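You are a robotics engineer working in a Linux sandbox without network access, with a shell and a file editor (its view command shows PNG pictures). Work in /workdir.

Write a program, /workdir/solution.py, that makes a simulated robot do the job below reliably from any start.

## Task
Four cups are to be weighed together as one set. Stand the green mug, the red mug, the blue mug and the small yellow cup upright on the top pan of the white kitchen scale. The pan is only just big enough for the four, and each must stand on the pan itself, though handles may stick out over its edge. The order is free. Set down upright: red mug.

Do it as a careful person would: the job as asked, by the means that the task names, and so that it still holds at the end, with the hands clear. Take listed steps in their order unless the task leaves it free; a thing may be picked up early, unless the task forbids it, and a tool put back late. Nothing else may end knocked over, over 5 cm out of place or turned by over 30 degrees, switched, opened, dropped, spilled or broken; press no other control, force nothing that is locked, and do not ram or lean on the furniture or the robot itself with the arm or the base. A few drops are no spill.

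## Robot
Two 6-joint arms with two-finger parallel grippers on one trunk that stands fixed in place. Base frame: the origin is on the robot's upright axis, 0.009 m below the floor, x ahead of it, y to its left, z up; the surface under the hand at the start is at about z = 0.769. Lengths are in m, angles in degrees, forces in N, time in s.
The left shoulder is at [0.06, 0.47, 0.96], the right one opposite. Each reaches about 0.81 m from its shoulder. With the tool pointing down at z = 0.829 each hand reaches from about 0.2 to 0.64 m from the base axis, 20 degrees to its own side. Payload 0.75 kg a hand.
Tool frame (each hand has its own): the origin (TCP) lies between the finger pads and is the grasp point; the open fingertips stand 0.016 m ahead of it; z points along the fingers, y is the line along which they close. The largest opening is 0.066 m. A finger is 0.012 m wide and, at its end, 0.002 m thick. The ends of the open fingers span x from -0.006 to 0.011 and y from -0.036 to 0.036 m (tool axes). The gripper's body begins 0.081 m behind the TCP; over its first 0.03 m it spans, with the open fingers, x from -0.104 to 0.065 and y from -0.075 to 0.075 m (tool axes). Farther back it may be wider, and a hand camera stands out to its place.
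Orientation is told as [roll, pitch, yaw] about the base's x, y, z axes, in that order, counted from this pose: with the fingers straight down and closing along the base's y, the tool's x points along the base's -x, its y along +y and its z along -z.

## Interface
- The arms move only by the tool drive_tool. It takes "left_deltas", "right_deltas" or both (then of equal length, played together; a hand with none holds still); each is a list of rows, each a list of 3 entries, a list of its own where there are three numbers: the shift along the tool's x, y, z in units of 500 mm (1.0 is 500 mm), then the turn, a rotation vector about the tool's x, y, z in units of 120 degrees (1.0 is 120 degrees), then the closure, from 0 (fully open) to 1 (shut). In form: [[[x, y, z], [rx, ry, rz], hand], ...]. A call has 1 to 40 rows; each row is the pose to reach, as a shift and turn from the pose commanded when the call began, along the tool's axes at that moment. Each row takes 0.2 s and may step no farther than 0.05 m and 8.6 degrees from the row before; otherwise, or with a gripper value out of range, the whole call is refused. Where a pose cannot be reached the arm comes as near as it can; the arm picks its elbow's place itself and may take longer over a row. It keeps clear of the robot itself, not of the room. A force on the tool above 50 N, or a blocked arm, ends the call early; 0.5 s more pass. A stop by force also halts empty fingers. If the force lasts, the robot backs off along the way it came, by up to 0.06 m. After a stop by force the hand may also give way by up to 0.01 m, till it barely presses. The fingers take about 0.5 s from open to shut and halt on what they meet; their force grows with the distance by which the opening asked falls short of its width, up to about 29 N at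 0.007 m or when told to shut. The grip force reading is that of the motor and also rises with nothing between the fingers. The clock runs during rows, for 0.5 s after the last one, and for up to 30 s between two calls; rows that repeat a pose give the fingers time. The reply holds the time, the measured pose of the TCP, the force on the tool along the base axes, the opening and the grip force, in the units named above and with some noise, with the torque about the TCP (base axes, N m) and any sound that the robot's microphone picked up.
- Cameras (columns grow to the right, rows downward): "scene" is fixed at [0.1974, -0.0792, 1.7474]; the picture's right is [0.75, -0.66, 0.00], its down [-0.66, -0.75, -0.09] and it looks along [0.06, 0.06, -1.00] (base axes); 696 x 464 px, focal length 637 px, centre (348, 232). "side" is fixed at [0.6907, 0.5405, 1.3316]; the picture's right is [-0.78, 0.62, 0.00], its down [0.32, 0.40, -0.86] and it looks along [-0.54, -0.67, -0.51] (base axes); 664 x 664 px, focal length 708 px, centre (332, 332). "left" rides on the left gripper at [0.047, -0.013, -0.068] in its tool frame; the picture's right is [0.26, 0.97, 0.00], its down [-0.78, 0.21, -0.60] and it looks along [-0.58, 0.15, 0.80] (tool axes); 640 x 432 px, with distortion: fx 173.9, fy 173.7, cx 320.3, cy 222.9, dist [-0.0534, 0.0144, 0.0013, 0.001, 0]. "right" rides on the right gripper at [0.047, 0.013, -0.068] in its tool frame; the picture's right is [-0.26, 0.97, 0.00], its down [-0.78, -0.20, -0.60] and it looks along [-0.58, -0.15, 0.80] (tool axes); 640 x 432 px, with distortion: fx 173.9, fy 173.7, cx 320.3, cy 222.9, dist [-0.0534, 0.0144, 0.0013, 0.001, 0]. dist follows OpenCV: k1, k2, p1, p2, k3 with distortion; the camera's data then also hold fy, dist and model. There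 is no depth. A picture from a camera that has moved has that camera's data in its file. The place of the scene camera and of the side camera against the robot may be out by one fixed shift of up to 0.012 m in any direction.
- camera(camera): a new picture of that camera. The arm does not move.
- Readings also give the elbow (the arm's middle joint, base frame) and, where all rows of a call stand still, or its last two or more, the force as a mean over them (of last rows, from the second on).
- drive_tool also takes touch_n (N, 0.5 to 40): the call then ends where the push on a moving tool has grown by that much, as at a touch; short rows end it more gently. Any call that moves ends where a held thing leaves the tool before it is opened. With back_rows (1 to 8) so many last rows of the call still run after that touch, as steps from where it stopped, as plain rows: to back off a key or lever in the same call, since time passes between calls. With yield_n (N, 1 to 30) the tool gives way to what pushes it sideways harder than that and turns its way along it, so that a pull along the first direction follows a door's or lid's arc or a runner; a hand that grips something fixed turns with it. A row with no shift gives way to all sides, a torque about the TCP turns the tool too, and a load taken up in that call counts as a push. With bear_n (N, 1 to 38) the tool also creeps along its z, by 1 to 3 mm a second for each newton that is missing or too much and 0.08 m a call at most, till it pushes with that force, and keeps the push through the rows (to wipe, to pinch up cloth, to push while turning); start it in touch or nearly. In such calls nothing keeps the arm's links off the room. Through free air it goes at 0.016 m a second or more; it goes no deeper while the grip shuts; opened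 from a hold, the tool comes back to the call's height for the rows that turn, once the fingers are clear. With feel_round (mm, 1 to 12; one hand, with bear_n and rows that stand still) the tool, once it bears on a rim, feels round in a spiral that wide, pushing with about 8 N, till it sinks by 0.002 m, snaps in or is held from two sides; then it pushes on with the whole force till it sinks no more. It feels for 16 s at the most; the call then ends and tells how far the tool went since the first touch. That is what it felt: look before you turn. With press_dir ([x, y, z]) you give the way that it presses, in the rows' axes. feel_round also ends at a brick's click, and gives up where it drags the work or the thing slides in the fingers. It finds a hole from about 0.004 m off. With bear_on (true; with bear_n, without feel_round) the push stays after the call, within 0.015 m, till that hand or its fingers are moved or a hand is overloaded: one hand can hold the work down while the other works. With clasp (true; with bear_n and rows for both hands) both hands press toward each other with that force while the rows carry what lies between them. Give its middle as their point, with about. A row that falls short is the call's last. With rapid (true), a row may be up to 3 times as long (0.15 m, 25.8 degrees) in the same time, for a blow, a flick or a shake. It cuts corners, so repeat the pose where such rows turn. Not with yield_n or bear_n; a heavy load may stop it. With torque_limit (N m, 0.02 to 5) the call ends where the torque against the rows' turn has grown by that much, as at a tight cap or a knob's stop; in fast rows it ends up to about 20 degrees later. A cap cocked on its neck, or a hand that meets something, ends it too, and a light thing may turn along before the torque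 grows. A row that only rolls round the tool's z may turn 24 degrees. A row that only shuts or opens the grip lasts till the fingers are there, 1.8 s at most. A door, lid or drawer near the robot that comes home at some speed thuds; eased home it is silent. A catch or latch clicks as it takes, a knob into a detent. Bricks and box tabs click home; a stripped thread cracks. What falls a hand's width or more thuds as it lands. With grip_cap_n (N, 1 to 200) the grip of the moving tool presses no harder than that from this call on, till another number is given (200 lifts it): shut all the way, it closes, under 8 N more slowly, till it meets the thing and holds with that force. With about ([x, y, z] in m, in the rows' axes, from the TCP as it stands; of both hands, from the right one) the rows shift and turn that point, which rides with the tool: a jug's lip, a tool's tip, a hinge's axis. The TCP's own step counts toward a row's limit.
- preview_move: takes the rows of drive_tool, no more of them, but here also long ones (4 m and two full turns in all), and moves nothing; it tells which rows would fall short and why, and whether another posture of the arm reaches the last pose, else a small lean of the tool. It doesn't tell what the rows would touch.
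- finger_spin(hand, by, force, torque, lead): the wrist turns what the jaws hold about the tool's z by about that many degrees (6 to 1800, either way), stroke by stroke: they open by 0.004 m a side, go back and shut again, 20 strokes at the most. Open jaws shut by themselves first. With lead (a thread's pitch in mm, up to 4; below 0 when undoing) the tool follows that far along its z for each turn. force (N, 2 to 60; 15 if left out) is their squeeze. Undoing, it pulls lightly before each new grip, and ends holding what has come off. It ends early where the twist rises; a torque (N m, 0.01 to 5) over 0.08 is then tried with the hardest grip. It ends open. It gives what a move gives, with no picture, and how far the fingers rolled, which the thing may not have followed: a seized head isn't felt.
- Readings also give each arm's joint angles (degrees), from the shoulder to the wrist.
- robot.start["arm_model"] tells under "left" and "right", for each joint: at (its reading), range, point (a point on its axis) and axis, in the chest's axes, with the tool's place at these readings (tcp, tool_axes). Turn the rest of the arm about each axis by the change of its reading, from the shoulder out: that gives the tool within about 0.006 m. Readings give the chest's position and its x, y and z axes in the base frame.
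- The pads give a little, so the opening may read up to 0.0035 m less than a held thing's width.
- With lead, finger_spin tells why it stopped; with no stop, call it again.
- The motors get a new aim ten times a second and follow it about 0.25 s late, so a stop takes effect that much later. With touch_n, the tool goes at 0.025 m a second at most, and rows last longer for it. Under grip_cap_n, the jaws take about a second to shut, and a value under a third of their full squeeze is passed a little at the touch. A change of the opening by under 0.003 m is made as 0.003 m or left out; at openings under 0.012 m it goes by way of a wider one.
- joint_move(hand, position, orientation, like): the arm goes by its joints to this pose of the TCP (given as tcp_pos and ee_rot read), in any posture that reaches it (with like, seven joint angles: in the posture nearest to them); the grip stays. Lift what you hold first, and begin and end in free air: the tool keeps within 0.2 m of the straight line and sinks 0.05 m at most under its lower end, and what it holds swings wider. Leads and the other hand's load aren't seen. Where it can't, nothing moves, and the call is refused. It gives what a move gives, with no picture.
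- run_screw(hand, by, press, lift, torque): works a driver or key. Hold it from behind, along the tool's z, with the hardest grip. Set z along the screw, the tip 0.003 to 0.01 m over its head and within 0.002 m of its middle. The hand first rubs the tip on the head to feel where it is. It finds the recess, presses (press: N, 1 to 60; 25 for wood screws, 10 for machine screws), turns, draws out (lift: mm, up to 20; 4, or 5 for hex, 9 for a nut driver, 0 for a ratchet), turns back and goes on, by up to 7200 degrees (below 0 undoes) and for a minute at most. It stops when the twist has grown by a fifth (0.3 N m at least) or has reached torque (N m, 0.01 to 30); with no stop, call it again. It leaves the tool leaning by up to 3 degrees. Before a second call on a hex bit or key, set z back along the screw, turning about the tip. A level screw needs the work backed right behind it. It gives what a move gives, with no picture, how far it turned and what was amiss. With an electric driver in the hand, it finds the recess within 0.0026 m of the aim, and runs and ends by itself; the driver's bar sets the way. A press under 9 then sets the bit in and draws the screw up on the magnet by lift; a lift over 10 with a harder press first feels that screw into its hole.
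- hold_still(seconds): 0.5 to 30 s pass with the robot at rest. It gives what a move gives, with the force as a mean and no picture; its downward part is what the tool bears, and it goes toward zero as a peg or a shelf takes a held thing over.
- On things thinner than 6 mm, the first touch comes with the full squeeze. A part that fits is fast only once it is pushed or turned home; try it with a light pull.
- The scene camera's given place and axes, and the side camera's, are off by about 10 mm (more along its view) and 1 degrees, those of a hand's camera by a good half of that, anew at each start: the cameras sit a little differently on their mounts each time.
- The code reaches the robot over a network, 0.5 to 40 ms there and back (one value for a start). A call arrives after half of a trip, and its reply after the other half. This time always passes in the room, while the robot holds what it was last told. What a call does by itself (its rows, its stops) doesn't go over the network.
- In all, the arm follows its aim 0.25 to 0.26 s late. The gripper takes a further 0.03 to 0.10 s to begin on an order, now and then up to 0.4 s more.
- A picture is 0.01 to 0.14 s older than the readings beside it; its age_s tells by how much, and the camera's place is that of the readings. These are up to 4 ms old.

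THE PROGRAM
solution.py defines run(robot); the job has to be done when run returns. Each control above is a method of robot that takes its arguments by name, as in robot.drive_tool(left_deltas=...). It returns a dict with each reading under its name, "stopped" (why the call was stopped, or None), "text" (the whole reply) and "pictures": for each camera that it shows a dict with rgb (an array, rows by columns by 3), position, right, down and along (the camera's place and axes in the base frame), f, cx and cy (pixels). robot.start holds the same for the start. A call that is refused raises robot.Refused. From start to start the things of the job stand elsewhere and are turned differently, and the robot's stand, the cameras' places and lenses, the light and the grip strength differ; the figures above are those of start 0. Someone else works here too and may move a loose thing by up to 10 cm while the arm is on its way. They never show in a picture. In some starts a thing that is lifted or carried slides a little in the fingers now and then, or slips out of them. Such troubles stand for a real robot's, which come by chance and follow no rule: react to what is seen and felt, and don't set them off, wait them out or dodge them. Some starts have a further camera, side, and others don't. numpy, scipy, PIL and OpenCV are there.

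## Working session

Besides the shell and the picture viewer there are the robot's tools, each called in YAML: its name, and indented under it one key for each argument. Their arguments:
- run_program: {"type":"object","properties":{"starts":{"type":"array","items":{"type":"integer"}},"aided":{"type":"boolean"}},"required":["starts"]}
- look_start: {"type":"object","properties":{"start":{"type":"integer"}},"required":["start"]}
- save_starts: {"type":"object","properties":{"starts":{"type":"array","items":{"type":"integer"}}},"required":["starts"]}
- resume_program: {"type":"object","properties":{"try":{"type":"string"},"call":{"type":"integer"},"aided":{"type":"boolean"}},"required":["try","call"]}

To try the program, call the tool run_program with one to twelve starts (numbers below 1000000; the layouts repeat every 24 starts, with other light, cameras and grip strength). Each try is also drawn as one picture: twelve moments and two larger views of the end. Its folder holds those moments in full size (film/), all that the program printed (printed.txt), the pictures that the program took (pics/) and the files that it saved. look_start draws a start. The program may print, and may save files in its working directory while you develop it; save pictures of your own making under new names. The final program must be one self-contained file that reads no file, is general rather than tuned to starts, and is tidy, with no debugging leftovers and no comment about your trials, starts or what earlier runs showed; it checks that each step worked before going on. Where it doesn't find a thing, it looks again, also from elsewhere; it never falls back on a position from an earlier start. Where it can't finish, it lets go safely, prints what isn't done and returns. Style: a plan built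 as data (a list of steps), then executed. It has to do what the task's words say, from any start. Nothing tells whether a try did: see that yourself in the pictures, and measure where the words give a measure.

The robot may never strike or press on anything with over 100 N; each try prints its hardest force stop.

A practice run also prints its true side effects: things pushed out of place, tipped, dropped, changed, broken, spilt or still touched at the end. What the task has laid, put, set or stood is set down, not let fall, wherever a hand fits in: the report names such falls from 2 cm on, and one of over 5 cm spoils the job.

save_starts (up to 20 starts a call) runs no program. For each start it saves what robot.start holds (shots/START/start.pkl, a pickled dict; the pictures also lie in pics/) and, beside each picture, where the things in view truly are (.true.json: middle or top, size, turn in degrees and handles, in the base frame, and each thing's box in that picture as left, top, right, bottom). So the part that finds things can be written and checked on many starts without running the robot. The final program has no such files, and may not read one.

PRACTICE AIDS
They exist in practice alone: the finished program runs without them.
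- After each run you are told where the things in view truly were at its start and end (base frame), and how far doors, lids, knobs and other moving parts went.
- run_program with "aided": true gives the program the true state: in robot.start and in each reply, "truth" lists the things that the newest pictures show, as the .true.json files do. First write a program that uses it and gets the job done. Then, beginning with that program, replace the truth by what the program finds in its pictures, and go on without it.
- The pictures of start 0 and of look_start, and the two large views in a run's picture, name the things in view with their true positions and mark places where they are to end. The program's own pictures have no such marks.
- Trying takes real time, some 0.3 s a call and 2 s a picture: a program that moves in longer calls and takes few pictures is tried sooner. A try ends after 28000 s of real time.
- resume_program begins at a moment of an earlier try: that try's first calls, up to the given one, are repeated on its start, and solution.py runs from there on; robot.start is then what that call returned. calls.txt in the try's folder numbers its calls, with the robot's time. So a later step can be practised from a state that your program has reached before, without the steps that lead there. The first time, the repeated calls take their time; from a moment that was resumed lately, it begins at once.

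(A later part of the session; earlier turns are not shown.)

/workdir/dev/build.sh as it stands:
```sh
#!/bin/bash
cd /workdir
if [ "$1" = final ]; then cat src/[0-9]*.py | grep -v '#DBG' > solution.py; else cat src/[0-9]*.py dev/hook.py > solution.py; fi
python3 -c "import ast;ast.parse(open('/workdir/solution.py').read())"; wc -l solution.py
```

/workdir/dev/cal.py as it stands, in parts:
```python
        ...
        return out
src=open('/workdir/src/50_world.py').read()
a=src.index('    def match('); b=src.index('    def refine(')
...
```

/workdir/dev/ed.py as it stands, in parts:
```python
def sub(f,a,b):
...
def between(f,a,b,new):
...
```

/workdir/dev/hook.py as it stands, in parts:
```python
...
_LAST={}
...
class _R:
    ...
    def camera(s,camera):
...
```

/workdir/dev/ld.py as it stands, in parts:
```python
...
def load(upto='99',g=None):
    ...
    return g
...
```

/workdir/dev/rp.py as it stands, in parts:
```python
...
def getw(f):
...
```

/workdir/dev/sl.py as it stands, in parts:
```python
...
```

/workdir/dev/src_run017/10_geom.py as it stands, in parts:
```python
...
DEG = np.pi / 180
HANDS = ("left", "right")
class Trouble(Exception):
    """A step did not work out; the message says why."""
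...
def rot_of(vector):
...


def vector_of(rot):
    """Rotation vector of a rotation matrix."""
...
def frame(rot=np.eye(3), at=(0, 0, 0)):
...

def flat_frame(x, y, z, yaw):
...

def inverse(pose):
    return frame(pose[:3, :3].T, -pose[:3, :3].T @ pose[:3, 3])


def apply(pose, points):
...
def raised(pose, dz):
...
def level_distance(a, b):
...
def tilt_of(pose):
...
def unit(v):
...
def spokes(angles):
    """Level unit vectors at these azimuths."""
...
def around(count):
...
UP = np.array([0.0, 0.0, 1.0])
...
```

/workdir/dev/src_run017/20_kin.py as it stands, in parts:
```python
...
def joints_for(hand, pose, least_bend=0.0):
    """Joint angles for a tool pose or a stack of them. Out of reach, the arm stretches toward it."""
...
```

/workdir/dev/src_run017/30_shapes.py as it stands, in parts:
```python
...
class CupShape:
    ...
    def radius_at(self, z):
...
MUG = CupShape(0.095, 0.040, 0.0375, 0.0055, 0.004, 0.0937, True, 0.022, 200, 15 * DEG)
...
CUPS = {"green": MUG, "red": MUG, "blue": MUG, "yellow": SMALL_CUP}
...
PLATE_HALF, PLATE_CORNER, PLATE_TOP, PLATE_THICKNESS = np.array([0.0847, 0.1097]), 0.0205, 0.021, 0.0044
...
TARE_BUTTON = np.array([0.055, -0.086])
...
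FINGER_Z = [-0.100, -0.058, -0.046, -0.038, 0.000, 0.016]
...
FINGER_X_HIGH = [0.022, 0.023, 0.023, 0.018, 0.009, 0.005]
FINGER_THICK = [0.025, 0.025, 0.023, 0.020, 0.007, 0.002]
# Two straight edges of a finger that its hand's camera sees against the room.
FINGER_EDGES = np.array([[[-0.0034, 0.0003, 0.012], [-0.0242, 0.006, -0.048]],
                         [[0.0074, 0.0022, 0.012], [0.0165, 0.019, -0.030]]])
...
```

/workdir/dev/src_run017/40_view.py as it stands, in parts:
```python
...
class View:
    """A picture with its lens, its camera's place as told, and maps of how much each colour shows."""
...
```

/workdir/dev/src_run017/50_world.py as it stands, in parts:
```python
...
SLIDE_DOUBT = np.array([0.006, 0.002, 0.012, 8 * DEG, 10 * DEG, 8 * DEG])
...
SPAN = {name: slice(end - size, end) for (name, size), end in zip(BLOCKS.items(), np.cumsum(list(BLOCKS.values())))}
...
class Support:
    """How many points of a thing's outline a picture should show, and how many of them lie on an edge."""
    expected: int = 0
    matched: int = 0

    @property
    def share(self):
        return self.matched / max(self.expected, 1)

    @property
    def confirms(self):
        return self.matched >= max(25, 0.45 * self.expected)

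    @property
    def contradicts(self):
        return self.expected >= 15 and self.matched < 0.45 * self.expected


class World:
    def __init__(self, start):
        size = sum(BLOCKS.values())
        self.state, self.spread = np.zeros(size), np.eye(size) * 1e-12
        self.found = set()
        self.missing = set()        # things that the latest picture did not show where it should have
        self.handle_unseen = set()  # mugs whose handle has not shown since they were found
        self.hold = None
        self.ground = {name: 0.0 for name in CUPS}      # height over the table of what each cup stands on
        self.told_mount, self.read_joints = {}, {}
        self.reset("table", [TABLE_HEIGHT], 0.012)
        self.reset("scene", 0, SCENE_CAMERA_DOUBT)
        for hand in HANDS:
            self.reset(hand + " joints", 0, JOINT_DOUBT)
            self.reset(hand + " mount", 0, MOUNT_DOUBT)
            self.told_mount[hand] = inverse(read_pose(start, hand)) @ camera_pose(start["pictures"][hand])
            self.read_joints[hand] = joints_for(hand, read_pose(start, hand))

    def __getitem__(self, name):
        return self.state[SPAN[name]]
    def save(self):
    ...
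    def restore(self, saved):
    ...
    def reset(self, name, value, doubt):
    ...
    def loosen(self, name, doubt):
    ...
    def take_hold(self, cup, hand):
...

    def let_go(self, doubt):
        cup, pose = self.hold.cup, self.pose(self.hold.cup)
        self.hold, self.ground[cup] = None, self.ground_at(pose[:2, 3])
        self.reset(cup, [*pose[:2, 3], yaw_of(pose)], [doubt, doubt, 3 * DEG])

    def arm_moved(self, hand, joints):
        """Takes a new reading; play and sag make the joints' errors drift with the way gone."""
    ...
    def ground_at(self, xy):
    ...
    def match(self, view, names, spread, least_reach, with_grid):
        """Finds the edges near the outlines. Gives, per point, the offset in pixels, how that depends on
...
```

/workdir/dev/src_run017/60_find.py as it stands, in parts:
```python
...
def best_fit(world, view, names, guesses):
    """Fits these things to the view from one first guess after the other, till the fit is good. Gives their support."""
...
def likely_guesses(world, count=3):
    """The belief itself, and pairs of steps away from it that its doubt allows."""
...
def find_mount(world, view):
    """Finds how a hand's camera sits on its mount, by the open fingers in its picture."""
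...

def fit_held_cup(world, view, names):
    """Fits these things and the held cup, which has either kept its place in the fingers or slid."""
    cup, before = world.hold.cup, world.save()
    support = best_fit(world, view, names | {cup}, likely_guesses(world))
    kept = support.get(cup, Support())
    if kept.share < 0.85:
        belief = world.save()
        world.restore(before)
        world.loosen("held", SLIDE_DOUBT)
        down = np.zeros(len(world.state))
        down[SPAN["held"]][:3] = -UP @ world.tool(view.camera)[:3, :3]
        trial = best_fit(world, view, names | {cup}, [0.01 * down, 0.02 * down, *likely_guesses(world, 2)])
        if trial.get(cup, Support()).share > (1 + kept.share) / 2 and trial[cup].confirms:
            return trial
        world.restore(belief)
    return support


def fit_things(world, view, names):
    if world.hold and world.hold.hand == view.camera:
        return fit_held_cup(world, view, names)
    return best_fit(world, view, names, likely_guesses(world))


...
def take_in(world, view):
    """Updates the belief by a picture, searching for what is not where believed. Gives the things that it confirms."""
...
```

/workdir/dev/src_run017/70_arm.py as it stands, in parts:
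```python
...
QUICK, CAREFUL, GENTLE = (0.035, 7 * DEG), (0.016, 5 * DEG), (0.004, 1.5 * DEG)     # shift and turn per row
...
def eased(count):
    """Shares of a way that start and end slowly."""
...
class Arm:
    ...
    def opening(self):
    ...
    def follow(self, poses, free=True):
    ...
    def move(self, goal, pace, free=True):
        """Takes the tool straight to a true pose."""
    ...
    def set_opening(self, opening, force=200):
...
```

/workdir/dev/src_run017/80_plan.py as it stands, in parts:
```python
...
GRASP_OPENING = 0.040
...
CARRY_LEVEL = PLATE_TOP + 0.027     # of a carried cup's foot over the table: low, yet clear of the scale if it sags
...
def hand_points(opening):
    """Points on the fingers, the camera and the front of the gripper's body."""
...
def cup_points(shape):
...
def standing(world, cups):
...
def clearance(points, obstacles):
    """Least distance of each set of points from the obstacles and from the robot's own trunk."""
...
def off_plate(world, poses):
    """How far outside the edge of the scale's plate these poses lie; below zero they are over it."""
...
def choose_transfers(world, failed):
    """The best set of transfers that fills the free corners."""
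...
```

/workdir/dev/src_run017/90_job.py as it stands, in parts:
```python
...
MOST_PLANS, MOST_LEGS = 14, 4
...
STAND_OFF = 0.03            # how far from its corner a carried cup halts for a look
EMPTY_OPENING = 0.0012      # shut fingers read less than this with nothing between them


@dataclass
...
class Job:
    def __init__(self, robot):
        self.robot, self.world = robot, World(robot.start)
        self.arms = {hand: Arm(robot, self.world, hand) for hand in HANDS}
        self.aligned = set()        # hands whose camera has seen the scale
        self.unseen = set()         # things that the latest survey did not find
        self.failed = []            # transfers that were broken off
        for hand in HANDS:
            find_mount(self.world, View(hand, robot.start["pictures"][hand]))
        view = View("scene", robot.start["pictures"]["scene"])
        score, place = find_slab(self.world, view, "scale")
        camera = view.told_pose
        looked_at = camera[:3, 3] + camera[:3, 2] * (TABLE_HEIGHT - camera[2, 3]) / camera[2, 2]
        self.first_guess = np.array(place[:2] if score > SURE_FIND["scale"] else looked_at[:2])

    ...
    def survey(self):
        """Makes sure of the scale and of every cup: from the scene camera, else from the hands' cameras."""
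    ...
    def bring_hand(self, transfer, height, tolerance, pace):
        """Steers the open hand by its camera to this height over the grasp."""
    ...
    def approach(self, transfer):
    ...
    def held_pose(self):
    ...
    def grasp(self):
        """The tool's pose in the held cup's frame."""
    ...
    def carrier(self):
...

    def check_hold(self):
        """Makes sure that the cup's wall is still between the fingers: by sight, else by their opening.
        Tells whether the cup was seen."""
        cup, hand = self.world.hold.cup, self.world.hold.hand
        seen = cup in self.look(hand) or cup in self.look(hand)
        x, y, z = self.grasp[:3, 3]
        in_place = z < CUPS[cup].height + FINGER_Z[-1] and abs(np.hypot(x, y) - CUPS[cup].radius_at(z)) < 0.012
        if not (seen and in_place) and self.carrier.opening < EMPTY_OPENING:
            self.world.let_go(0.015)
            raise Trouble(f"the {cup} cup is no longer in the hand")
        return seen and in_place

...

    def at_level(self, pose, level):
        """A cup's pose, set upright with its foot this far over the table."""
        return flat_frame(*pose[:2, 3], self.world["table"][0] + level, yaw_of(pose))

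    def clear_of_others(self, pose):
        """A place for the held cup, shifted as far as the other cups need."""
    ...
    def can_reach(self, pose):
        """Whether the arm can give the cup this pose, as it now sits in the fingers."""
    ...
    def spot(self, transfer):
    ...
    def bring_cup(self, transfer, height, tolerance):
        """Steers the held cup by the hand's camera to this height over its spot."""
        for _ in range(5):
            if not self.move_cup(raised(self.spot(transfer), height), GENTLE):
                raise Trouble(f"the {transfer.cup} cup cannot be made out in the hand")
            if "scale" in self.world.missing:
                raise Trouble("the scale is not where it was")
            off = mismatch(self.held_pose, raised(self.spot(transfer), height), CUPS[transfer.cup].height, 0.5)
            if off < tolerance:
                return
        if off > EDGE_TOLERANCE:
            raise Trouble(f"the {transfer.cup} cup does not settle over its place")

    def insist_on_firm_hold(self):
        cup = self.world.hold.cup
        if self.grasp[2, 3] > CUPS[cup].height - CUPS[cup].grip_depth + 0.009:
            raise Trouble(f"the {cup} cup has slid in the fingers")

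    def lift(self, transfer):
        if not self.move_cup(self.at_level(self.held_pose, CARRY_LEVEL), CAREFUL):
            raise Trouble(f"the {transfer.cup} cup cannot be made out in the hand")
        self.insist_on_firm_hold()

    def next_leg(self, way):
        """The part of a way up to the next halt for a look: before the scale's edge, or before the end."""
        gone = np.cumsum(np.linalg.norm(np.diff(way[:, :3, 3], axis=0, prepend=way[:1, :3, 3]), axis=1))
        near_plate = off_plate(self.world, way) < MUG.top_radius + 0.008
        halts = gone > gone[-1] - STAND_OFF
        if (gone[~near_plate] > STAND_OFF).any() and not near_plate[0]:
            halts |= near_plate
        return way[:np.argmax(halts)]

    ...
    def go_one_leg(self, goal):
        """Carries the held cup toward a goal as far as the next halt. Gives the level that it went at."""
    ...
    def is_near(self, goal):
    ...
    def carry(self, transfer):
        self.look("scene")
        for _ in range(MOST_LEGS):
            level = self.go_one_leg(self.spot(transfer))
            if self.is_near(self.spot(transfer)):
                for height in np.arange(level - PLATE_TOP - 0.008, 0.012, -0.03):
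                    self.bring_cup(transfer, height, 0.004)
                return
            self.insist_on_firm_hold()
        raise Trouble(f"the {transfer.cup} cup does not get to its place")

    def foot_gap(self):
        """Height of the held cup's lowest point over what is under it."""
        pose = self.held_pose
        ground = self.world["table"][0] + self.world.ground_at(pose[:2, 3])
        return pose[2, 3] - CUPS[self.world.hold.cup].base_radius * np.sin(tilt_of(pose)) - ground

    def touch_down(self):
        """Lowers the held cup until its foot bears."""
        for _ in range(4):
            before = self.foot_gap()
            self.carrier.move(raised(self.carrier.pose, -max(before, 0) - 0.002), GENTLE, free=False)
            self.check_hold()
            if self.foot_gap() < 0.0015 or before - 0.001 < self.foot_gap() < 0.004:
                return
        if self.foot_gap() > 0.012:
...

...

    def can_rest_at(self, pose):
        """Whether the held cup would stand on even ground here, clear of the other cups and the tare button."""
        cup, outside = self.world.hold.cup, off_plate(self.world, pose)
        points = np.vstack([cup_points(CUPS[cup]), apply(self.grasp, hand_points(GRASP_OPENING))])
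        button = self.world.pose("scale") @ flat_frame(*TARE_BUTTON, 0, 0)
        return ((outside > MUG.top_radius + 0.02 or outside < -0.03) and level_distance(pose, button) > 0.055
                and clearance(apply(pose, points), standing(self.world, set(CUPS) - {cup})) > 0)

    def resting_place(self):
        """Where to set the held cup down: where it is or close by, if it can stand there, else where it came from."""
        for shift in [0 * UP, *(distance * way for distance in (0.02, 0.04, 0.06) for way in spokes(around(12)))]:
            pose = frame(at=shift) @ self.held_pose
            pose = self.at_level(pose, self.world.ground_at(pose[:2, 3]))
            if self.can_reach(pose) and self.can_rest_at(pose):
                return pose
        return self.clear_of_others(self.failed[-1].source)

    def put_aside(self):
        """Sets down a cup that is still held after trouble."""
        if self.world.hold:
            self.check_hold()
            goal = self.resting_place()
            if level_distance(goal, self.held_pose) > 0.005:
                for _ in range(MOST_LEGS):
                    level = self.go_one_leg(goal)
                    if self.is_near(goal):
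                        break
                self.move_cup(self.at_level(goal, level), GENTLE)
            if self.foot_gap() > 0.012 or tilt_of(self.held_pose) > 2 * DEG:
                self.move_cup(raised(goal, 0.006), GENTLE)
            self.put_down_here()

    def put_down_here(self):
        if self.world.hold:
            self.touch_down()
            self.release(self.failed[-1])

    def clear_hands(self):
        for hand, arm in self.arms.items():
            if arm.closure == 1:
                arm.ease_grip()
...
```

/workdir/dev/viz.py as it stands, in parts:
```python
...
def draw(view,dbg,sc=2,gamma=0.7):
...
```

```bash
cd /workdir && export OMP_NUM_THREADS=1; cp solution.py dev/final_019.py; python3 dev/sl.py 'runs/013*,runs/014*,runs/015*,runs/016*,runs/017*' | cut -c1-170; cat dev/ld.py dev/tk.py; dev/build.sh
```

```text
013_start27 lift red v7 [ 0.  1.  2. -1. -4.  2.] est z 21.7  true=[-152.8 -239.4   11. ] 5
013_start27 carry red v10 [-0. -1.  3. -1. -1. -0.] est z 22.6  true=[ 20.5 -67.6  20. ] 2
013_start32 carry green v9 [ 0.  0.  0.  1. -3. -0.] est z 28.3  true=[-54.9 141.5  24. ] 3
013_start33 lift green v22 [ 3.  2.  3. -5.  7.  0.] est z 26.  true=[-156.   202.4   23. ] 4
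013_start36 carry blue v75 [ 1.  1.  2.  0.  3. -0.] est z 16.4  true=[-43.1 -41.7  17. ] 1
013_start37 lift red v25 [  4.  -4.  32.  10.   8. -21.] est z -8.8  true=[-185.4 -304.4  -23. ] 18
013_start37 put_aside v26 [ 3.  5.  0. -9. -2. 15.] est z -5.3  true=[-173.9 -299.3  -14. ] 6
013_start41 lift green v26 [ 6.  0. 29. -1.  6.  3.] est z -2.7  true=[-156.5  194.8  -12. ] 7
013_start46 lift yellow v7 [ 0. -0.  1. -1. -3. -0.] est z 25.  true=[-153.4   52.1   22. ] 3
014_start51 carry green v27 [ 4. -1. 30.  6. -1. -5.] est z -7.7  true=[-86.8 138.8 -19. ] 7
014_start53 carry green v24 [ 1. -0.  0. -1. -3.  1.] est z 22.  true=[16.3 62.3 19. ] 3
014_start53 lift blue v38 [ 3. -0. 22. -3. -1.  2.] est z 6.8  true=[-158.   -88.5    1. ] 4
014_start53 carry blue v53 [-0. -0.  0. -0. -3. -0.] est z 26.5  true=[-69.7 -53.4  24. ] 3
014_start56 carry green v9 [-0. -0.  0.  1. -3.  0.] est z 27.5  true=[-55.4 140.8  21. ] 4
014_start57 carry red v11 [-0. -0.  0.  0. -3.  0.] est z 19.5  true=[ 42.3 -39.8  14. ] 4
014_start57 carry blue v39 [-1. -0.  1. -1. -3.  0.] est z 20.6  true=[-39.  -42.6  15. ] 3
015_start58 carry blue v31 [ 3.  0.  6. -0.  0. -0.] est z 13.3  true=[ 41.6 -40.5  13. ] 0
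015_start58 set_down red v77 [-0. -0.  0. -2. -3.  0.] est z 3.  true=[-37.3 -39.9  -4. ] 5
015_start63 carry green v10 [-0.  0.  4. -1. -2.  1.] est z 24.  true=[13.4 61.  21. ] 2
015_start63 carry red v26 [ -2.  -1.   2.  -3. -15.  -2.] est z 26.8  true=[ 24.6 -55.6   8. ] 15
015_start64 carry red v38 [-0.  0.  1.  0. -3. -0.] est z 25.9  true=[ -96.5 -176.9   21. ] 3
015_start65 lift green v23 [ 2. -0. -0. -8.  2.  5.] est z 21.1  true=[-156.6  189.5    1. ] 13
015_start65 carry green v25 [-2.  0.  4. 10.  2. -6.] est z 29.2  true=[-97.5 147.6  20. ] 11
015_start65 lift blue v56 [ 0. -0.  6.  1.  1. -0.] est z 22.6  true=[-153.2  -90.2   21. ] 1
016_start58 carry green v24 [-0. -0.  0. -1. -3.  0.] est z 26.3  true=[17.4 59.1 24. ] 3
016_start63 lift green v7 [ 3. -1. 27.  4. -5. -5.] est z -5.  true=[-183.3  185.   -17. ] 8
016_start63 lift green v18 [-0.  0.  0.  2. -4.  0.] est z 24.9  true=[-191.1  181.7   17. ] 5
016_start63 lift red v34 [ -4.  -0.   3.   2. -22.   4.] est z 30.4  true=[-145.9 -250.2   10. ] 21
016_start63 lift red v46 [ 3.  2. 17. -0.  0.  5.] est z 7.  true=[-127.8 -258.7    3. ] 3
016_start63 lift red v57 [ -2.  -1.   1.  -4. -10.  -2.] est z 23.8  true=[-125.1 -252.4   14. ] 10
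016_start63 carry red v59 [ -2.  -1.   1.  -3. -14.  -3.] est z 26.  true=[ -56.5 -176.6   16. ] 14
016_start63 lift red v70 [ -3.  -1.   3.  -3. -18.  -5.] est z 26.  true=[ -46.3 -159.5    1. ] 19
016_start63 lift red v84 [ -2.   0.   3.  -2. -10.  -0.] est z 25.  true=[ -74.2 -166.4    9. ] 11
016_start65 lift green v23 [ 3. -0. 11. -2.  4.  2.] est z 12.5  true=[-155.4  194.4    4. ] 5
016_start65 lift blue v54 [-0.  0.  1. -0. -4.  1.] est z 23.8  true=[-155.4  -86.    18. ] 4
016_start70 lift green OUT
016_start75 carry blue v38 [-0. -0.  1.  0. -3.  0.] est z 24.4  true=[-67.1 -57.6  20. ] 3
016_start76 set_down green v28 [ 0.  0.  0.  1. -4. -0.] est z 2.8  true=[38.  42.6 -4. ] 4
016_start82 carry green OUT
016_start82 lift red v48 [ 3. -1. 19. -7. -7.  3.] est z 1.2  true=[-131.  -230.7  -14. ] 10
016_start82 carry red v62 [-0. -0.  1. -2. -5.  0.] est z 24.6  true=[ -96.3 -173.4   15. ] 6
016_start87 lift blue v23 [-1.  0.  1. -2. -5.  0.] est z 20.2  true=[-153.4  -85.9   13. ] 5
017_start58 carry yellow v11 [ 0. -0.  2.  1. -5.  0.] est z 17.9  true=[ 43.7 -40.   13. ] 5
017_start58 lift blue v28 [ 0.  0.  1.  1. -4. -1.] est z 23.5  true=[-156.5  -84.9   19. ] 4
017_start63 carry green OUT
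017_start63 lift blue OUT
017_start63 lift red v68 [ 0.  1.  3. -1. -3.  2.] est z 18.6  true=[-155.  -234.4    7. ] 11
017_start63 lift red v69 [-2. -1. -3. -2. -7. -2.] est z 22.4  true=[-155.  -234.4    7. ] 11
017_start78 lift green v21 [ 6. -0. 27. -2.  4.  3.] est z -1.4  true=[-156.1  202.7   -9. ] 5
017_start81 lift blue v42 [ 3.  0. 21. -2. -0.  3.] est z 4.2  true=[-159.2 -101.9   -1. ] 3
017_start81 lift blue v53 [ 6. -1. 28. -5. -1.  4.] est z -4.8  true=[-155.3  -93.7  -13. ] 5
017_start84 carry green v9 [-0.  0.  0.  1. -3.  0.] est z 26.9  true=[-70.3 138.4  22. ] 3
017_start84 carry red v24 [-1. -0.  0. -0. -3. -0.] est z 26.5  true=[ -67.2 -178.    21. ] 3
import glob, pickle, json, os, sys, time
def load(upto='99',g=None):
    g={'__name__':'ld'} if g is None else g
    for f in sorted(glob.glob('/workdir/src/[0-9]*.py')):
        if os.path.basename(f)[:2]<=upto: exec(compile(open(f).read(),f,'exec'),g)
    return g
def truth(s):
    th={}
    for f in glob.glob(f'/workdir/shots/{s}/pics/*.true.json'):
        for t in json.load(open(f))['things']: th[(t['name'],tuple(t.get('centre',t.get('top'))))]=t
    return list(th.values())
def layout(tr):
    """true places from a truth list (red/green told apart by side of the scale, at the start)"""
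    import numpy as np
    out={}
    for t in tr:
        n=t['name']
        if n=='kitchen scale pan':
            a=np.radians(t['yaw']); out['scale']=np.array([t['top'][0]+0.018*np.sin(a),t['top'][1]-0.018*np.cos(a),a]); out['table']=t['top'][2]-0.021
    for t in tr:
        n=t['name']
        if n=='kitchen scale': out['scale']=np.array([*t['centre'][:2],np.radians(t['yaw'])])
    sc=out['scale']; c,s=np.cos(sc[2]),np.sin(sc[2])
    out['mat']=np.array([sc[0]+.135*c-.01*s,sc[1]+.135*s+.01*c,sc[2]])
    for t in tr:
        n=t['name']
        if n=='weighing cup': out['yellow']=np.array([*t['centre'][:2],0.])
        if 'mug' in n:
            a=np.radians(t['yaw']); p=np.array(t['centre'][:2])-0.018*np.array([np.cos(a),np.sin(a)])
            k='blue' if n!='mug' else 'green' if (p-sc[:2])@[-s,c]>0 else 'red'
            out[k]=np.array([*p,a])
    return out
"""track of a true thing in the pan frame: tk.py run name"""
import glob,sys,pickle,numpy as np
sc=None
for f in sorted(glob.glob(sys.argv[1]+'/v*.pkl')):
    tr=pickle.load(open(f,'rb'))['truth'] or []
    for t in tr:
        if t['name']=='kitchen scale pan': sc=t
    out=[]
    for t in tr:
        if sys.argv[2] in t['name'] and sc:
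            a=np.radians(t['yaw']); p=np.array(t['centre'][:2])-(0.018*np.array([np.cos(a),np.sin(a)]) if 'mug' in t['name'] else 0)-sc['top'][:2]
            a=np.radians(sc['yaw']); out.append(f"({1e3*(p[0]*np.cos(a)+p[1]*np.sin(a)):.0f},{1e3*(-p[0]*np.sin(a)+p[1]*np.cos(a)):.0f},{1e3*(t['foot_top_z'][0]-sc['top'][2]):.0f}|{t['tilt']},{t['yaw']})")
    print(f[-8:-4],*out)
1845 solution.py
```

run_program:
  starts: [102]
  aided: true

```text
start 102: the program ran to its end; ended at 230 s after 129 calls; force stops 0; side effects: none; picture: runs/020_start102/film.png
truly, at the start (base frame, m): weighing cup middle [0.311, -0.085, 0.79], turned -89.0 degrees; kitchen scale pan top [0.475, -0.088, 0.785], turned 2.0 degrees; rinsing mug middle [0.323, -0.198, 0.812], turned -88.0 degrees; mug middle [0.328, -0.348, 0.812], turned -88.0 degrees; mug middle [0.313, 0.127, 0.812], turned 92.0 degrees; kitchen scale middle [0.476, -0.106, 0.776], turned 2.0 degrees; kitchen scale tare button middle [0.533, -0.19, 0.786], slid to -0.0 (shut 0.0, open 0.002); cutting mat middle [0.61, -0.092, 0.766], turned -88.0 degrees; white bowl middle [0.676, 0.036, 0.798], turned -88.0 degrees; plastic lump middle [0.635, -0.072, 0.772]; green bowl middle [0.654, -0.22, 0.798], turned -88.0 degrees
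truly, at the end (base frame, m): weighing cup middle [0.433, -0.048, 0.811], turned -88.0 degrees; kitchen scale pan top [0.475, -0.088, 0.785], turned 2.0 degrees; rinsing mug middle [0.42, -0.143, 0.833], turned -134.0 degrees; mug middle [0.529, -0.14, 0.833], turned -43.0 degrees; mug middle [0.526, -0.032, 0.833], turned 49.0 degrees; thermometer button middle [0.567, -0.637, 0.78], slid to -0.0 (shut 0.0, open 0.002); probe thermometer middle [0.57, -0.723, 0.772], turned -88.0 degrees
truly, parts that move: kitchen scale tare button slides from 0 (shut) to 2 (open) mm: -0 at the start, -0 to -0 on the way, -0 at the end; thermometer button slides from 0 (shut) to 2 (open) mm: -0 at the start, -0 to -0 on the way, -0 at the end
All four cups stand on the pan.
```

```bash
cd /workdir && cat > solution.py <<'E'
import pickle
def run(robot):
    r=robot.camera(camera='right')
    print({k:v for k,v in robot.start.items() if k.startswith('right')})
    print([t for t in r['truth'] if t['name']=='mug'])
    r=robot.camera(camera='side')
    r=robot.camera(camera='scene')
E
```

```text
(no output)
```

resume_program:
  try: "019_start102"
  call: 31
  aided: true

```text
start 102: the program ran to its end; ended at 76 s after 3 calls; force stops 0; side effects: mug tipped; mug is still touched; picture: runs/021_start102/film.png
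truly, at the start (base frame, m): weighing cup middle [0.311, -0.085, 0.79], turned -89.0 degrees; kitchen scale pan top [0.475, -0.088, 0.785], turned 2.0 degrees; rinsing mug middle [0.323, -0.198, 0.812], turned -88.0 degrees; mug middle [0.328, -0.348, 0.812], turned -88.0 degrees; mug middle [0.313, 0.127, 0.812], turned 92.0 degrees; kitchen scale middle [0.476, -0.106, 0.776], turned 2.0 degrees; kitchen scale tare button middle [0.533, -0.19, 0.786], slid to -0.0 (shut 0.0, open 0.002); cutting mat middle [0.61, -0.092, 0.766], turned -88.0 degrees; white bowl middle [0.676, 0.036, 0.798], turned -88.0 degrees; plastic lump middle [0.635, -0.072, 0.772]; green bowl middle [0.654, -0.22, 0.798], turned -88.0 degrees
truly, at the end (base frame, m): weighing cup middle [0.311, -0.085, 0.79], turned -89.0 degrees; kitchen scale pan top [0.475, -0.088, 0.785], turned 2.0 degrees; rinsing mug middle [0.323, -0.198, 0.812], turned -88.0 degrees; mug middle [0.392, -0.31, 0.825], turned -73.0 degrees; mug middle [0.313, 0.127, 0.812], turned 92.0 degrees; kitchen scale tare button middle [0.533, -0.19, 0.786], slid to -0.0 (shut 0.0, open 0.002); kitchen scale middle [0.476, -0.106, 0.776], turned 2.0 degrees; green bowl middle [0.654, -0.22, 0.798], turned -88.0 degrees; cutting mat middle [0.61, -0.092, 0.766], turned -88.0 degrees; plastic lump middle [0.635, -0.072, 0.772]; ball-ended modelling tool middle [0.712, -0.339, 0.772], turned 20.0 degrees; ceramic tile middle [0.638, -0.491, 0.768], turned -83.0 degrees; wooden modelling stick middle [0.774, -0.217, 0.771], turned -64.0 degrees; white bowl middle [0.676, 0.036, 0.798], turned -88.0 degrees; thermometer button middle [0.567, -0.637, 0.78], slid to -0.0 (shut 0.0, open 0.002)
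truly, parts that move: kitchen scale tare button slides from 0 (shut) to 2 (open) mm: -0 at the start, -0 to -0 on the way, -0 at the end; thermometer button slides from 0 (shut) to 2 (open) mm: -0 at the start, -0 to -0 on the way, -0 at the end
{'right_tcp_pos': [0.3846, -0.2583, 0.8937], 'right_ee_rot': [2.7, -17.0, 72.0], 'right_ft_force': [-11.4, -6.3, -0.1], 'right_torque': [0.09, -0.14, -0.1], 'right_opening': 0.0045, 'right_grasp_force': 32.9, 'right_joint angles': [26.0, 7.9, 0.0, 115.4, 18.9, 48.4, -58.0], 'right_elbow': [0.15, -0.426, 1.2491], "right joints allow a turn about the tool's z of": [230.0, -110.0]}
[{'name': 'mug', 'centre': [0.392, -0.31, 0.825], 'size': [0.116, 0.078, 0.095], 'yaw': -73.0, 'tilt': 38, 'foot_top_z': [0.756, 0.894], 'handles': [[0.411, -0.358, 0.839]]}, {'name': 'mug', 'centre': [0.313, 0.127, 0.812], 'size': [0.116, 0.078, 0.095], 'yaw': 92.0, 'tilt': 0, 'foot_top_z': [0.764, 0.859], 'handles': [[0.312, 0.181, 0.82]]}]
```

save_starts:
  starts: [102]

```text
shots/102: start.pkl, pics/000_scene.true.json, pics/000_right.true.json, pics/000_left.true.json, pics/000_side.true.json
```

```bash
cd /workdir && dev/build.sh final; ls runs/021_start102/pics; python3 - <<'E'
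import cv2,glob
f=sorted(glob.glob('runs/021_start102/pics/*side.png'))[-1]; im=cv2.imread(f); print(im.shape); cv2.imwrite('/tmp/m.png',cv2.resize(im[150:550,0:400],None,fx=2,fy=2,interpolation=cv2.INTER_CUBIC))
E
```

```text
1778 solution.py
044_right.json
044_right.png
045_side.json
045_side.png
046_scene.json
046_scene.png
(664, 664, 3)
```

View /tmp/m.png

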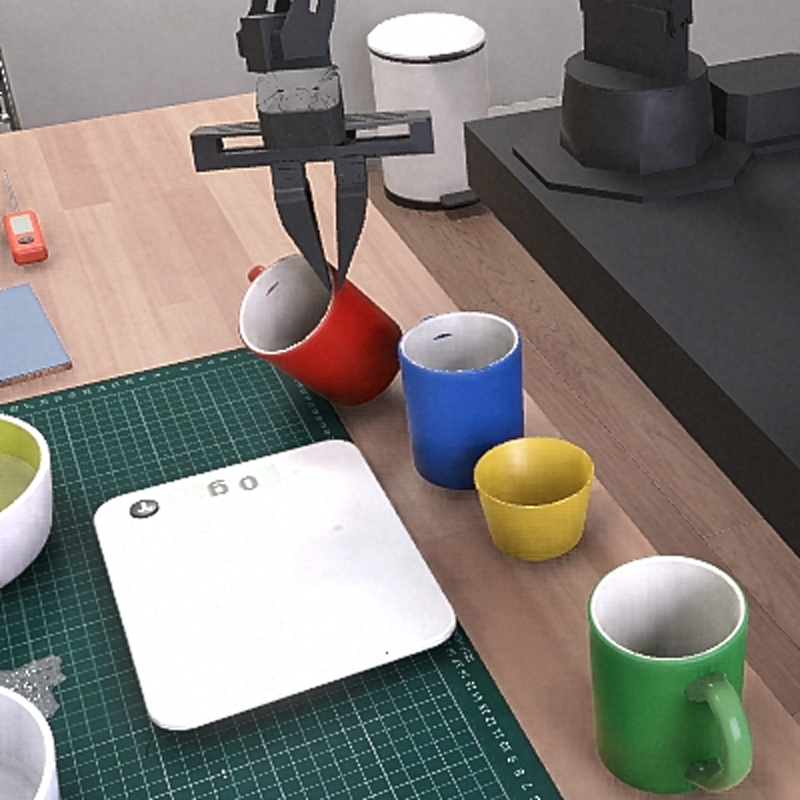

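```bash
cd /workdir && export OMP_NUM_THREADS=1 && cat dev/viz.py && python3 - <<'E'
import sys; sys.path.insert(0,'dev')
from ed import *
between('src/60_find.py','def fit_held_cup','def fit_things','''def slips(world):
    """Steps of the state by which the held cup may have slid down, or come to dangle from the fingertips."""
    tool, pose, shape = world.tool(world.hold.hand), world.pose(world.hold.cup), CUPS[world.hold.cup]
    tips = apply(tool, FINGERTIPS)
    at_tips = pose @ frame(at=(apply(inverse(pose), tips)[2] + 0.002 - shape.height) * UP)
    poses = [raised(pose, -0.01), raised(pose, -0.02), at_tips]
    poses += [frame(rot_of(angle * axis), tips) @ frame(at=-tips) @ at_tips
              for angle in (20 * DEG, 40 * DEG) for axis in spokes(around(8))]
    steps = np.zeros((len(poses), len(world.state)))
    for step, slipped in zip(steps, poses):
        change = inverse(tool) @ slipped @ inverse(world.hold.pose)
        step[SPAN["held"]] = np.append(change[:3, 3], vector_of(change[:3, :3])) - world["held"]
    return steps


def fit_held_cup(world, view, names):
    """Fits these things and the held cup, which has either kept its place in the fingers or slid."""
    cup, before = world.hold.cup, world.save()
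    support = best_fit(world, view, names | {cup}, likely_guesses(world))
    kept = support.get(cup, Support())
    if kept.share < 0.85:
        belief = world.save()
        world.restore(before)
        world.loosen("held", SLIDE_DOUBT)
        trial = best_fit(world, view, names | {cup}, [*slips(world), *likely_guesses(world, 2)])
        if trial.get(cup, Support()).share > (1 + kept.share) / 2 and trial[cup].confirms:
            return trial
        world.restore(belief)
    return support


''')
sub('src/30_shapes.py','FINGER_THICK = [0.025, 0.025, 0.023, 0.020, 0.007, 0.002]\n','FINGER_THICK = [0.025, 0.025, 0.023, 0.020, 0.007, 0.002]\nFINGERTIPS = np.array([0, 0, FINGER_Z[-1]])\n')
E
cat > dev/r102.py <<'E'
import sys; sys.path.insert(0,'dev')
from ld import *
load('90',globals())
from viz import draw
np.set_printoptions(linewidth=200,precision=3,suppress=True)
def pic(n):
    f=glob.glob(f'runs/019_start102/pics/{n:03d}_*.png')[0]; d=json.load(open(f[:-3]+'json')); d['rgb']=cv2.imread(f)[:,:,::-1]; return f.split('_')[-1][:-4],d
def look(n,op,go=True):
    cam,p=pic(n); v=View(cam,p,op)
    if cam in HANDS: w.arm_moved(cam,joints_for(cam,v.told_pose@inverse(w.told_mount[cam])))
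    if go: print(n,take_in(w,v))
    else: pickle.dump(dict(world=pickle.dumps({k:x for k,x in w.__dict__.items() if k not in('debug','hold')}),hold=(w.hold.cup,w.hold.hand,w.hold.pose),camera=cam,opening=op,pic=p,truth=[]),open('runs/019_start102/v042.pkl','wb'))
st=pickle.load(open('shots/102/start.pkl','rb')); w=World(st); w.debug=[]
for h in HANDS: find_mount(w,View(h,st['pictures'][h]))
for n,op in((7,.066),(12,.066),(14,.066),(18,.04),(23,.066),(26,.04),(29,.04),(32,.04),(34,.04)): look(n,op)
w.take_hold('red','right')
for n in(36,39,40): look(n,.004)
look(42,.0045,False)
E
python3 dev/r102.py
cat > dev/hf.py <<'E'
"""held fit on one logged view"""
import sys; sys.path.insert(0,'dev')
from rp import *
import rp
_r=World.refine
def r2(self,view,names,g=0):
    s=_r(self,view,names,g)
    if self.hold and self.hold.cup in s: print('  ',{k:(v.matched,v.expected) for k,v in s.items()},round(tilt_of(self.pose(self.hold.cup))/DEG))
    return s
if '-v' in sys.argv: World.refine=r2
d,w,v=getw(sys.argv[1]); t=time.time(); print(take_in(w,v),w.missing,round(time.time()-t,1),'s tilt',tilt_of(w.pose(w.hold.cup))/DEG,w['held']*[1e3,1e3,1e3,57,57,57])
w.debug=[]; w.match(v,w.found,0*w.spread,3,True); cv2.imwrite('/tmp/m.png',draw(v,w.debug))
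E
python3 dev/hf.py runs/019_start102/v042.pkl -v
```

```text
import cv2, numpy as np
def draw(view,dbg,sc=2,gamma=0.7):
    im=cv2.resize((255*(view.rgb[:,:,::-1]/255)**gamma).astype(np.uint8),None,fx=sc,fy=sc,interpolation=cv2.INTER_CUBIC)
    for name,kind,px,n,off,q in dbg:
        for p,nn,o,qq in zip(px,n,off,q):
            c=(0,0,255) if qq<=.25 else (0,255,255) if abs(o)>1.2 else (255,0,255) if kind!='grid' else (255,255,255)
            cv2.circle(im,tuple(np.round(((p+.5)*sc-.5)*16).astype(int)),16,c,-1,cv2.LINE_AA,4)
    return im
7 {'scale', 'green', 'yellow', 'mat', 'blue', 'red'}
12 {'green', 'yellow', 'mat', 'red', 'scale', 'blue'}
14 {'scale', 'mat', 'blue', 'red'}
18 {'scale', 'mat', 'blue', 'red'}
23 {'green', 'yellow', 'mat', 'red', 'scale', 'blue'}
26 {'scale', 'mat', 'blue', 'red'}
29 {'scale', 'red'}
32 {'scale', 'red'}
34 {'scale', 'red'}
36 {'blue', 'green', 'red', 'yellow'}
39 {'blue', 'green', 'red', 'yellow'}
40 {'green', 'yellow', 'mat', 'scale', 'blue'}
   {'mat': (78, 119), 'red': (7, 73), 'green': (31, 31), 'blue': (114, 122), 'scale': (13, 13)} 1
   {'mat': (77, 121), 'red': (7, 73), 'green': (31, 31), 'blue': (114, 122), 'scale': (13, 13)} 1
   {'mat': (76, 118), 'red': (7, 75), 'green': (31, 31), 'blue': (114, 122), 'scale': (13, 13)} 1
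   {'mat': (75, 119), 'red': (7, 74), 'green': (31, 31), 'blue': (114, 122), 'scale': (13, 13)} 1
   {'mat': (78, 119), 'red': (7, 74), 'green': (31, 31), 'blue': (113, 122), 'scale': (13, 13)} 1
   {'mat': (76, 119), 'red': (8, 74), 'green': (31, 31), 'blue': (114, 122), 'scale': (13, 13)} 1
   {'mat': (75, 116), 'red': (9, 76), 'green': (31, 31), 'blue': (113, 122), 'scale': (13, 13)} 1
   {'mat': (46, 70), 'red': (29, 87), 'green': (30, 30), 'blue': (114, 122), 'scale': (5, 5)} 20
   {'red': (35, 96), 'mat': (19, 36), 'green': (31, 31), 'blue': (113, 122)} 11
   {'mat': (126, 160), 'red': (108, 114), 'green': (31, 31), 'blue': (113, 122), 'scale': (47, 47)} 38
{'mat', 'red', 'blue', 'green', 'scale'} set() 2.5 s tilt 38.089972603409876 [ 12.4   8.9  32.1 -17.3  29.6  24.6]
```

```bash
cd /workdir && export OMP_NUM_THREADS=1 && python3 - <<'E'
import sys; sys.path.insert(0,'dev')
from ed import *
sub('src/10_geom.py','def inverse(pose):','''def turn_about(point, vector):
    return frame(rot_of(vector), point) @ frame(at=-point)


def inverse(pose):''')
sub('src/60_find.py','''    poses += [frame(rot_of(angle * axis), tips) @ frame(at=-tips) @ at_tips
              for angle in (20 * DEG, 40 * DEG) for axis in spokes(around(8))]
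''','''    poses += [turn_about(tips, angle * axis) @ at_tips for angle in (20 * DEG, 40 * DEG) for axis in spokes(around(8))]
''')
sub('src/50_world.py','    def let_go(self, doubt):','''    def expect_swivel(self, pose):
        """The held cup is about to swivel to this pose in the tool's frame."""
        self.hold.pose = pose
        self.reset("held", 0, 0.5 * SLIDE_DOUBT)

    def let_go(self, doubt):''')
f='src/90_job.py'
sub(f,'''EMPTY_OPENING = 0.0012      # shut fingers read less than this with nothing between them
''','''EMPTY_OPENING = 0.0012      # shut fingers read less than this with nothing between them
MOST_SLIDE = 0.009          # a cup that has slid farther in the fingers is set down and gripped anew
''')
sub(f,'''        self.failed = []            # transfers that were broken off
''','''        self.failed = []            # transfers that were broken off
        self.hold_seen = False      # whether the held cup showed in its hand's latest picture
''')
between(f,'    def check_hold(self):','    def at_level','''    @property
    def has_slid(self):
        shape = CUPS[self.world.hold.cup]
        return self.grasp[2, 3] > shape.height - shape.grip_depth + MOST_SLIDE

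    @property
    def dangles(self):
        bite = CUPS[self.world.hold.cup].height - apply(self.grasp, FINGERTIPS)[2]
        return bite < 0.01 and tilt_of(self.held_pose) > 12 * DEG

    def check_hold(self):
        """Makes sure that the cup's wall is still between the fingers: by sight, else by their opening."""
        cup, hand = self.world.hold.cup, self.world.hold.hand
        seen = cup in self.look(hand) or cup in self.look(hand)
        x, y, z = apply(self.grasp, FINGERTIPS)
        self.hold_seen = seen and z < CUPS[cup].height and abs(np.hypot(x, y) - CUPS[cup].radius_at(z)) < 0.012
        if not self.hold_seen and self.carrier.opening < EMPTY_OPENING:
            self.world.let_go(0.015)
            raise Trouble(f"the {cup} cup is no longer in the hand")

    def insist_on_hold(self, firm=True):
        """Lets the work go on only with a cup that shows in the hand and follows it."""
        if self.dangles or firm and self.has_slid:
            raise Trouble(f"the {self.world.hold.cup} cup has slid in the fingers")
        if not self.hold_seen:
            raise Trouble(f"the {self.world.hold.cup} cup cannot be made out in the hand")

    def move_cup(self, pose, pace):
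        self.carrier.move(pose @ self.grasp, pace)
        self.check_hold()

''')
sub(f,'''            if not self.move_cup(raised(self.spot(transfer), height), GENTLE):
                raise Trouble(f"the {transfer.cup} cup cannot be made out in the hand")
''','''            self.move_cup(raised(self.spot(transfer), height), GENTLE)
            self.insist_on_hold(firm=False)
''')
between(f,'    def insist_on_firm_hold','    def next_leg','''    def lift(self, transfer):
        self.move_cup(self.at_level(self.held_pose, CARRY_LEVEL), CAREFUL)
        self.insist_on_hold()

''')
sub(f,'''            level = self.go_one_leg(self.spot(transfer))
            if self.is_near(self.spot(transfer)):
                for height in np.arange(level - PLATE_TOP - 0.008, 0.012, -0.03):
                    self.bring_cup(transfer, height, 0.004)
                return
            self.insist_on_firm_hold()
''','''            spot = self.spot(transfer)
            level = self.go_one_leg(spot)
            self.insist_on_hold(firm=not self.is_near(spot))
            if self.is_near(spot):
                for height in np.arange(level - PLATE_TOP - 0.008, 0.012, -0.03):
                    self.bring_cup(transfer, height, 0.004)
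                return
''')
between(f,'    def foot_gap','    def touch_down','''    def lowest_point(self):
        base, axis = self.held_pose[:3, 3], self.held_pose[:3, 2]
        return base + CUPS[self.world.hold.cup].base_radius * unit(axis[2] * axis - UP)

    def foot_gap(self):
        """Height of the held cup's lowest point over what is under it."""
        return self.lowest_point()[2] - self.world["table"][0] - self.world.ground_at(self.held_pose[:2, 3])

''')
between(f,'    def can_rest_at','    def put_down_here','''    def can_rest_at(self, pose):
        """Whether the held cup would stand on even ground here, clear of the other cups and the tare button."""
        cup, outside = self.world.hold.cup, off_plate(self.world, pose)
        points = np.vstack([cup_points(CUPS[cup]), apply(self.grasp, hand_points(GRASP_OPENING))])
        button = self.world.pose("scale") @ flat_frame(*TARE_BUTTON, 0, 0)
        even = outside > MUG.top_radius + (0.002 if self.has_slid else 0.02) or outside < -0.03
        return (even and level_distance(pose, button) > 0.055
                and clearance(apply(pose, points), standing(self.world, set(CUPS) - {cup})) > 0)

    def resting_place(self, wanted):
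        """Where to set the held cup down: at this pose or close by, if it can stand there, else where it came from."""
        for shift in [0 * UP, *(distance * way for distance in (0.01, 0.02, 0.04, 0.06) for way in spokes(around(12)))]:
            pose = frame(at=shift) @ wanted
            pose = self.at_level(pose, self.world.ground_at(pose[:2, 3]))
            if self.can_reach(pose) and self.can_rest_at(pose):
                return pose
        return self.clear_of_others(self.failed[-1].source)

    def rock_upright(self):
        """Lets a cup that dangles from the fingertips down on the edge of its foot, and rocks it upright on that."""
        arm, pose = self.carrier, self.held_pose
        tips, turn = apply(arm.pose, FINGERTIPS), tilt_of(pose) * unit(np.cross(pose[:3, 2], UP))
        rocking = [turn_about(self.lowest_point(), share * turn) for share in eased(15)]
        tools = [frame(at=apply(rock, tips) - tips) @ arm.pose for rock in rocking]
        upright = rocking[-1] @ pose
        self.world.expect_swivel(inverse(tools[-1]) @ upright)
        shift = frame(at=(self.resting_place(upright) - upright)[:3, 3])
        arm.move(shift @ arm.pose, GENTLE, free=False)
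        arm.follow(shift @ tools, free=False)
        self.check_hold()

    def bring_to_rest(self):
        """Takes the held cup, upright, close over a place where it can stand."""
        goal = self.resting_place(self.held_pose)
        distance = level_distance(goal, self.held_pose)
        if distance > 0.025 or (self.held_pose - goal)[2, 3] < -0.006:
            for _ in range(MOST_LEGS):
                self.go_one_leg(goal)
                if self.is_near(goal):
                    break
        if distance > 0.005:
            self.move_cup(raised(goal, max((self.held_pose - goal)[2, 3], 0.006)), GENTLE)
        if self.foot_gap() > 0.012 or tilt_of(self.held_pose) > 2 * DEG:
            self.move_cup(raised(goal, 0.006), GENTLE)

    def put_aside(self):
        """Sets down a cup that is still held after trouble."""
        if self.world.hold:
            self.check_hold()
            if not self.dangles:
                self.bring_to_rest()
            for _ in range(3):
                if self.dangles:
                    self.rock_upright()
            self.put_down_here()

''')
E
cat > dev/dangle.py <<'E'

def _tr(job,at):
    ms=[x for x in _LAST['truth'] if 'mug' in x['name']]
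    if not ms: return None
    m=min(ms,key=lambda x:np.linalg.norm(x['centre'][:2]-at[:2])); return m['tilt']
def run(robot):
    job=Job(_R(robot)); job.clear_hands(); job.survey()
    rng=np.random.default_rng(int(abs(robot.start['left_tcp_pos'][0])*1e4)+int(job.world['scale'][0]*1e4))
    for cup in ('green','red','blue'):
        try:
            job.survey()
            t=[x for x in choose_transfers(job.world,[]) if x.cup==cup][0]; bite=rng.uniform(0.0,.004); job.failed=[t]; arm=job.arms[t.hand]
            job.approach(t); job.bring_hand(t,.038-bite,.001,CAREFUL); arm.set_opening(0.,200); job.world.take_hold(t.cup,t.hand)
            job.world.hold.pose=inverse(t.grasp); at=job.held_pose[:3,3]; msg=''
            try:
                if rng.random()<.3: job.lift(t)
                else:
                    arm.move(job.at_level(job.held_pose,CARRY_LEVEL)@job.grasp,CAREFUL); job.carry(t)
            except Trouble as e: msg=str(e)[-28:]
            at=job.world.pose(cup)[:3,3]
            print(cup,'bite',round(bite*1e3,1),msg,'v',_N[0],'tilt',round(tilt_of(job.world.pose(cup))/DEG),'true',_tr(job,at),end=' -> ')
            for _ in range(3):
                try: job.put_aside(); job.clear_hands(); break
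                except Trouble as e: print(str(e)[-60:],end='; ')
            job.look('scene'); print('v',_N[0],'true',_tr(job,at))
        except Trouble as e:
            print('END',e); return
E
dev/build.sh && cat dev/dangle.py >> solution.py
```

```text
1905 solution.py
```

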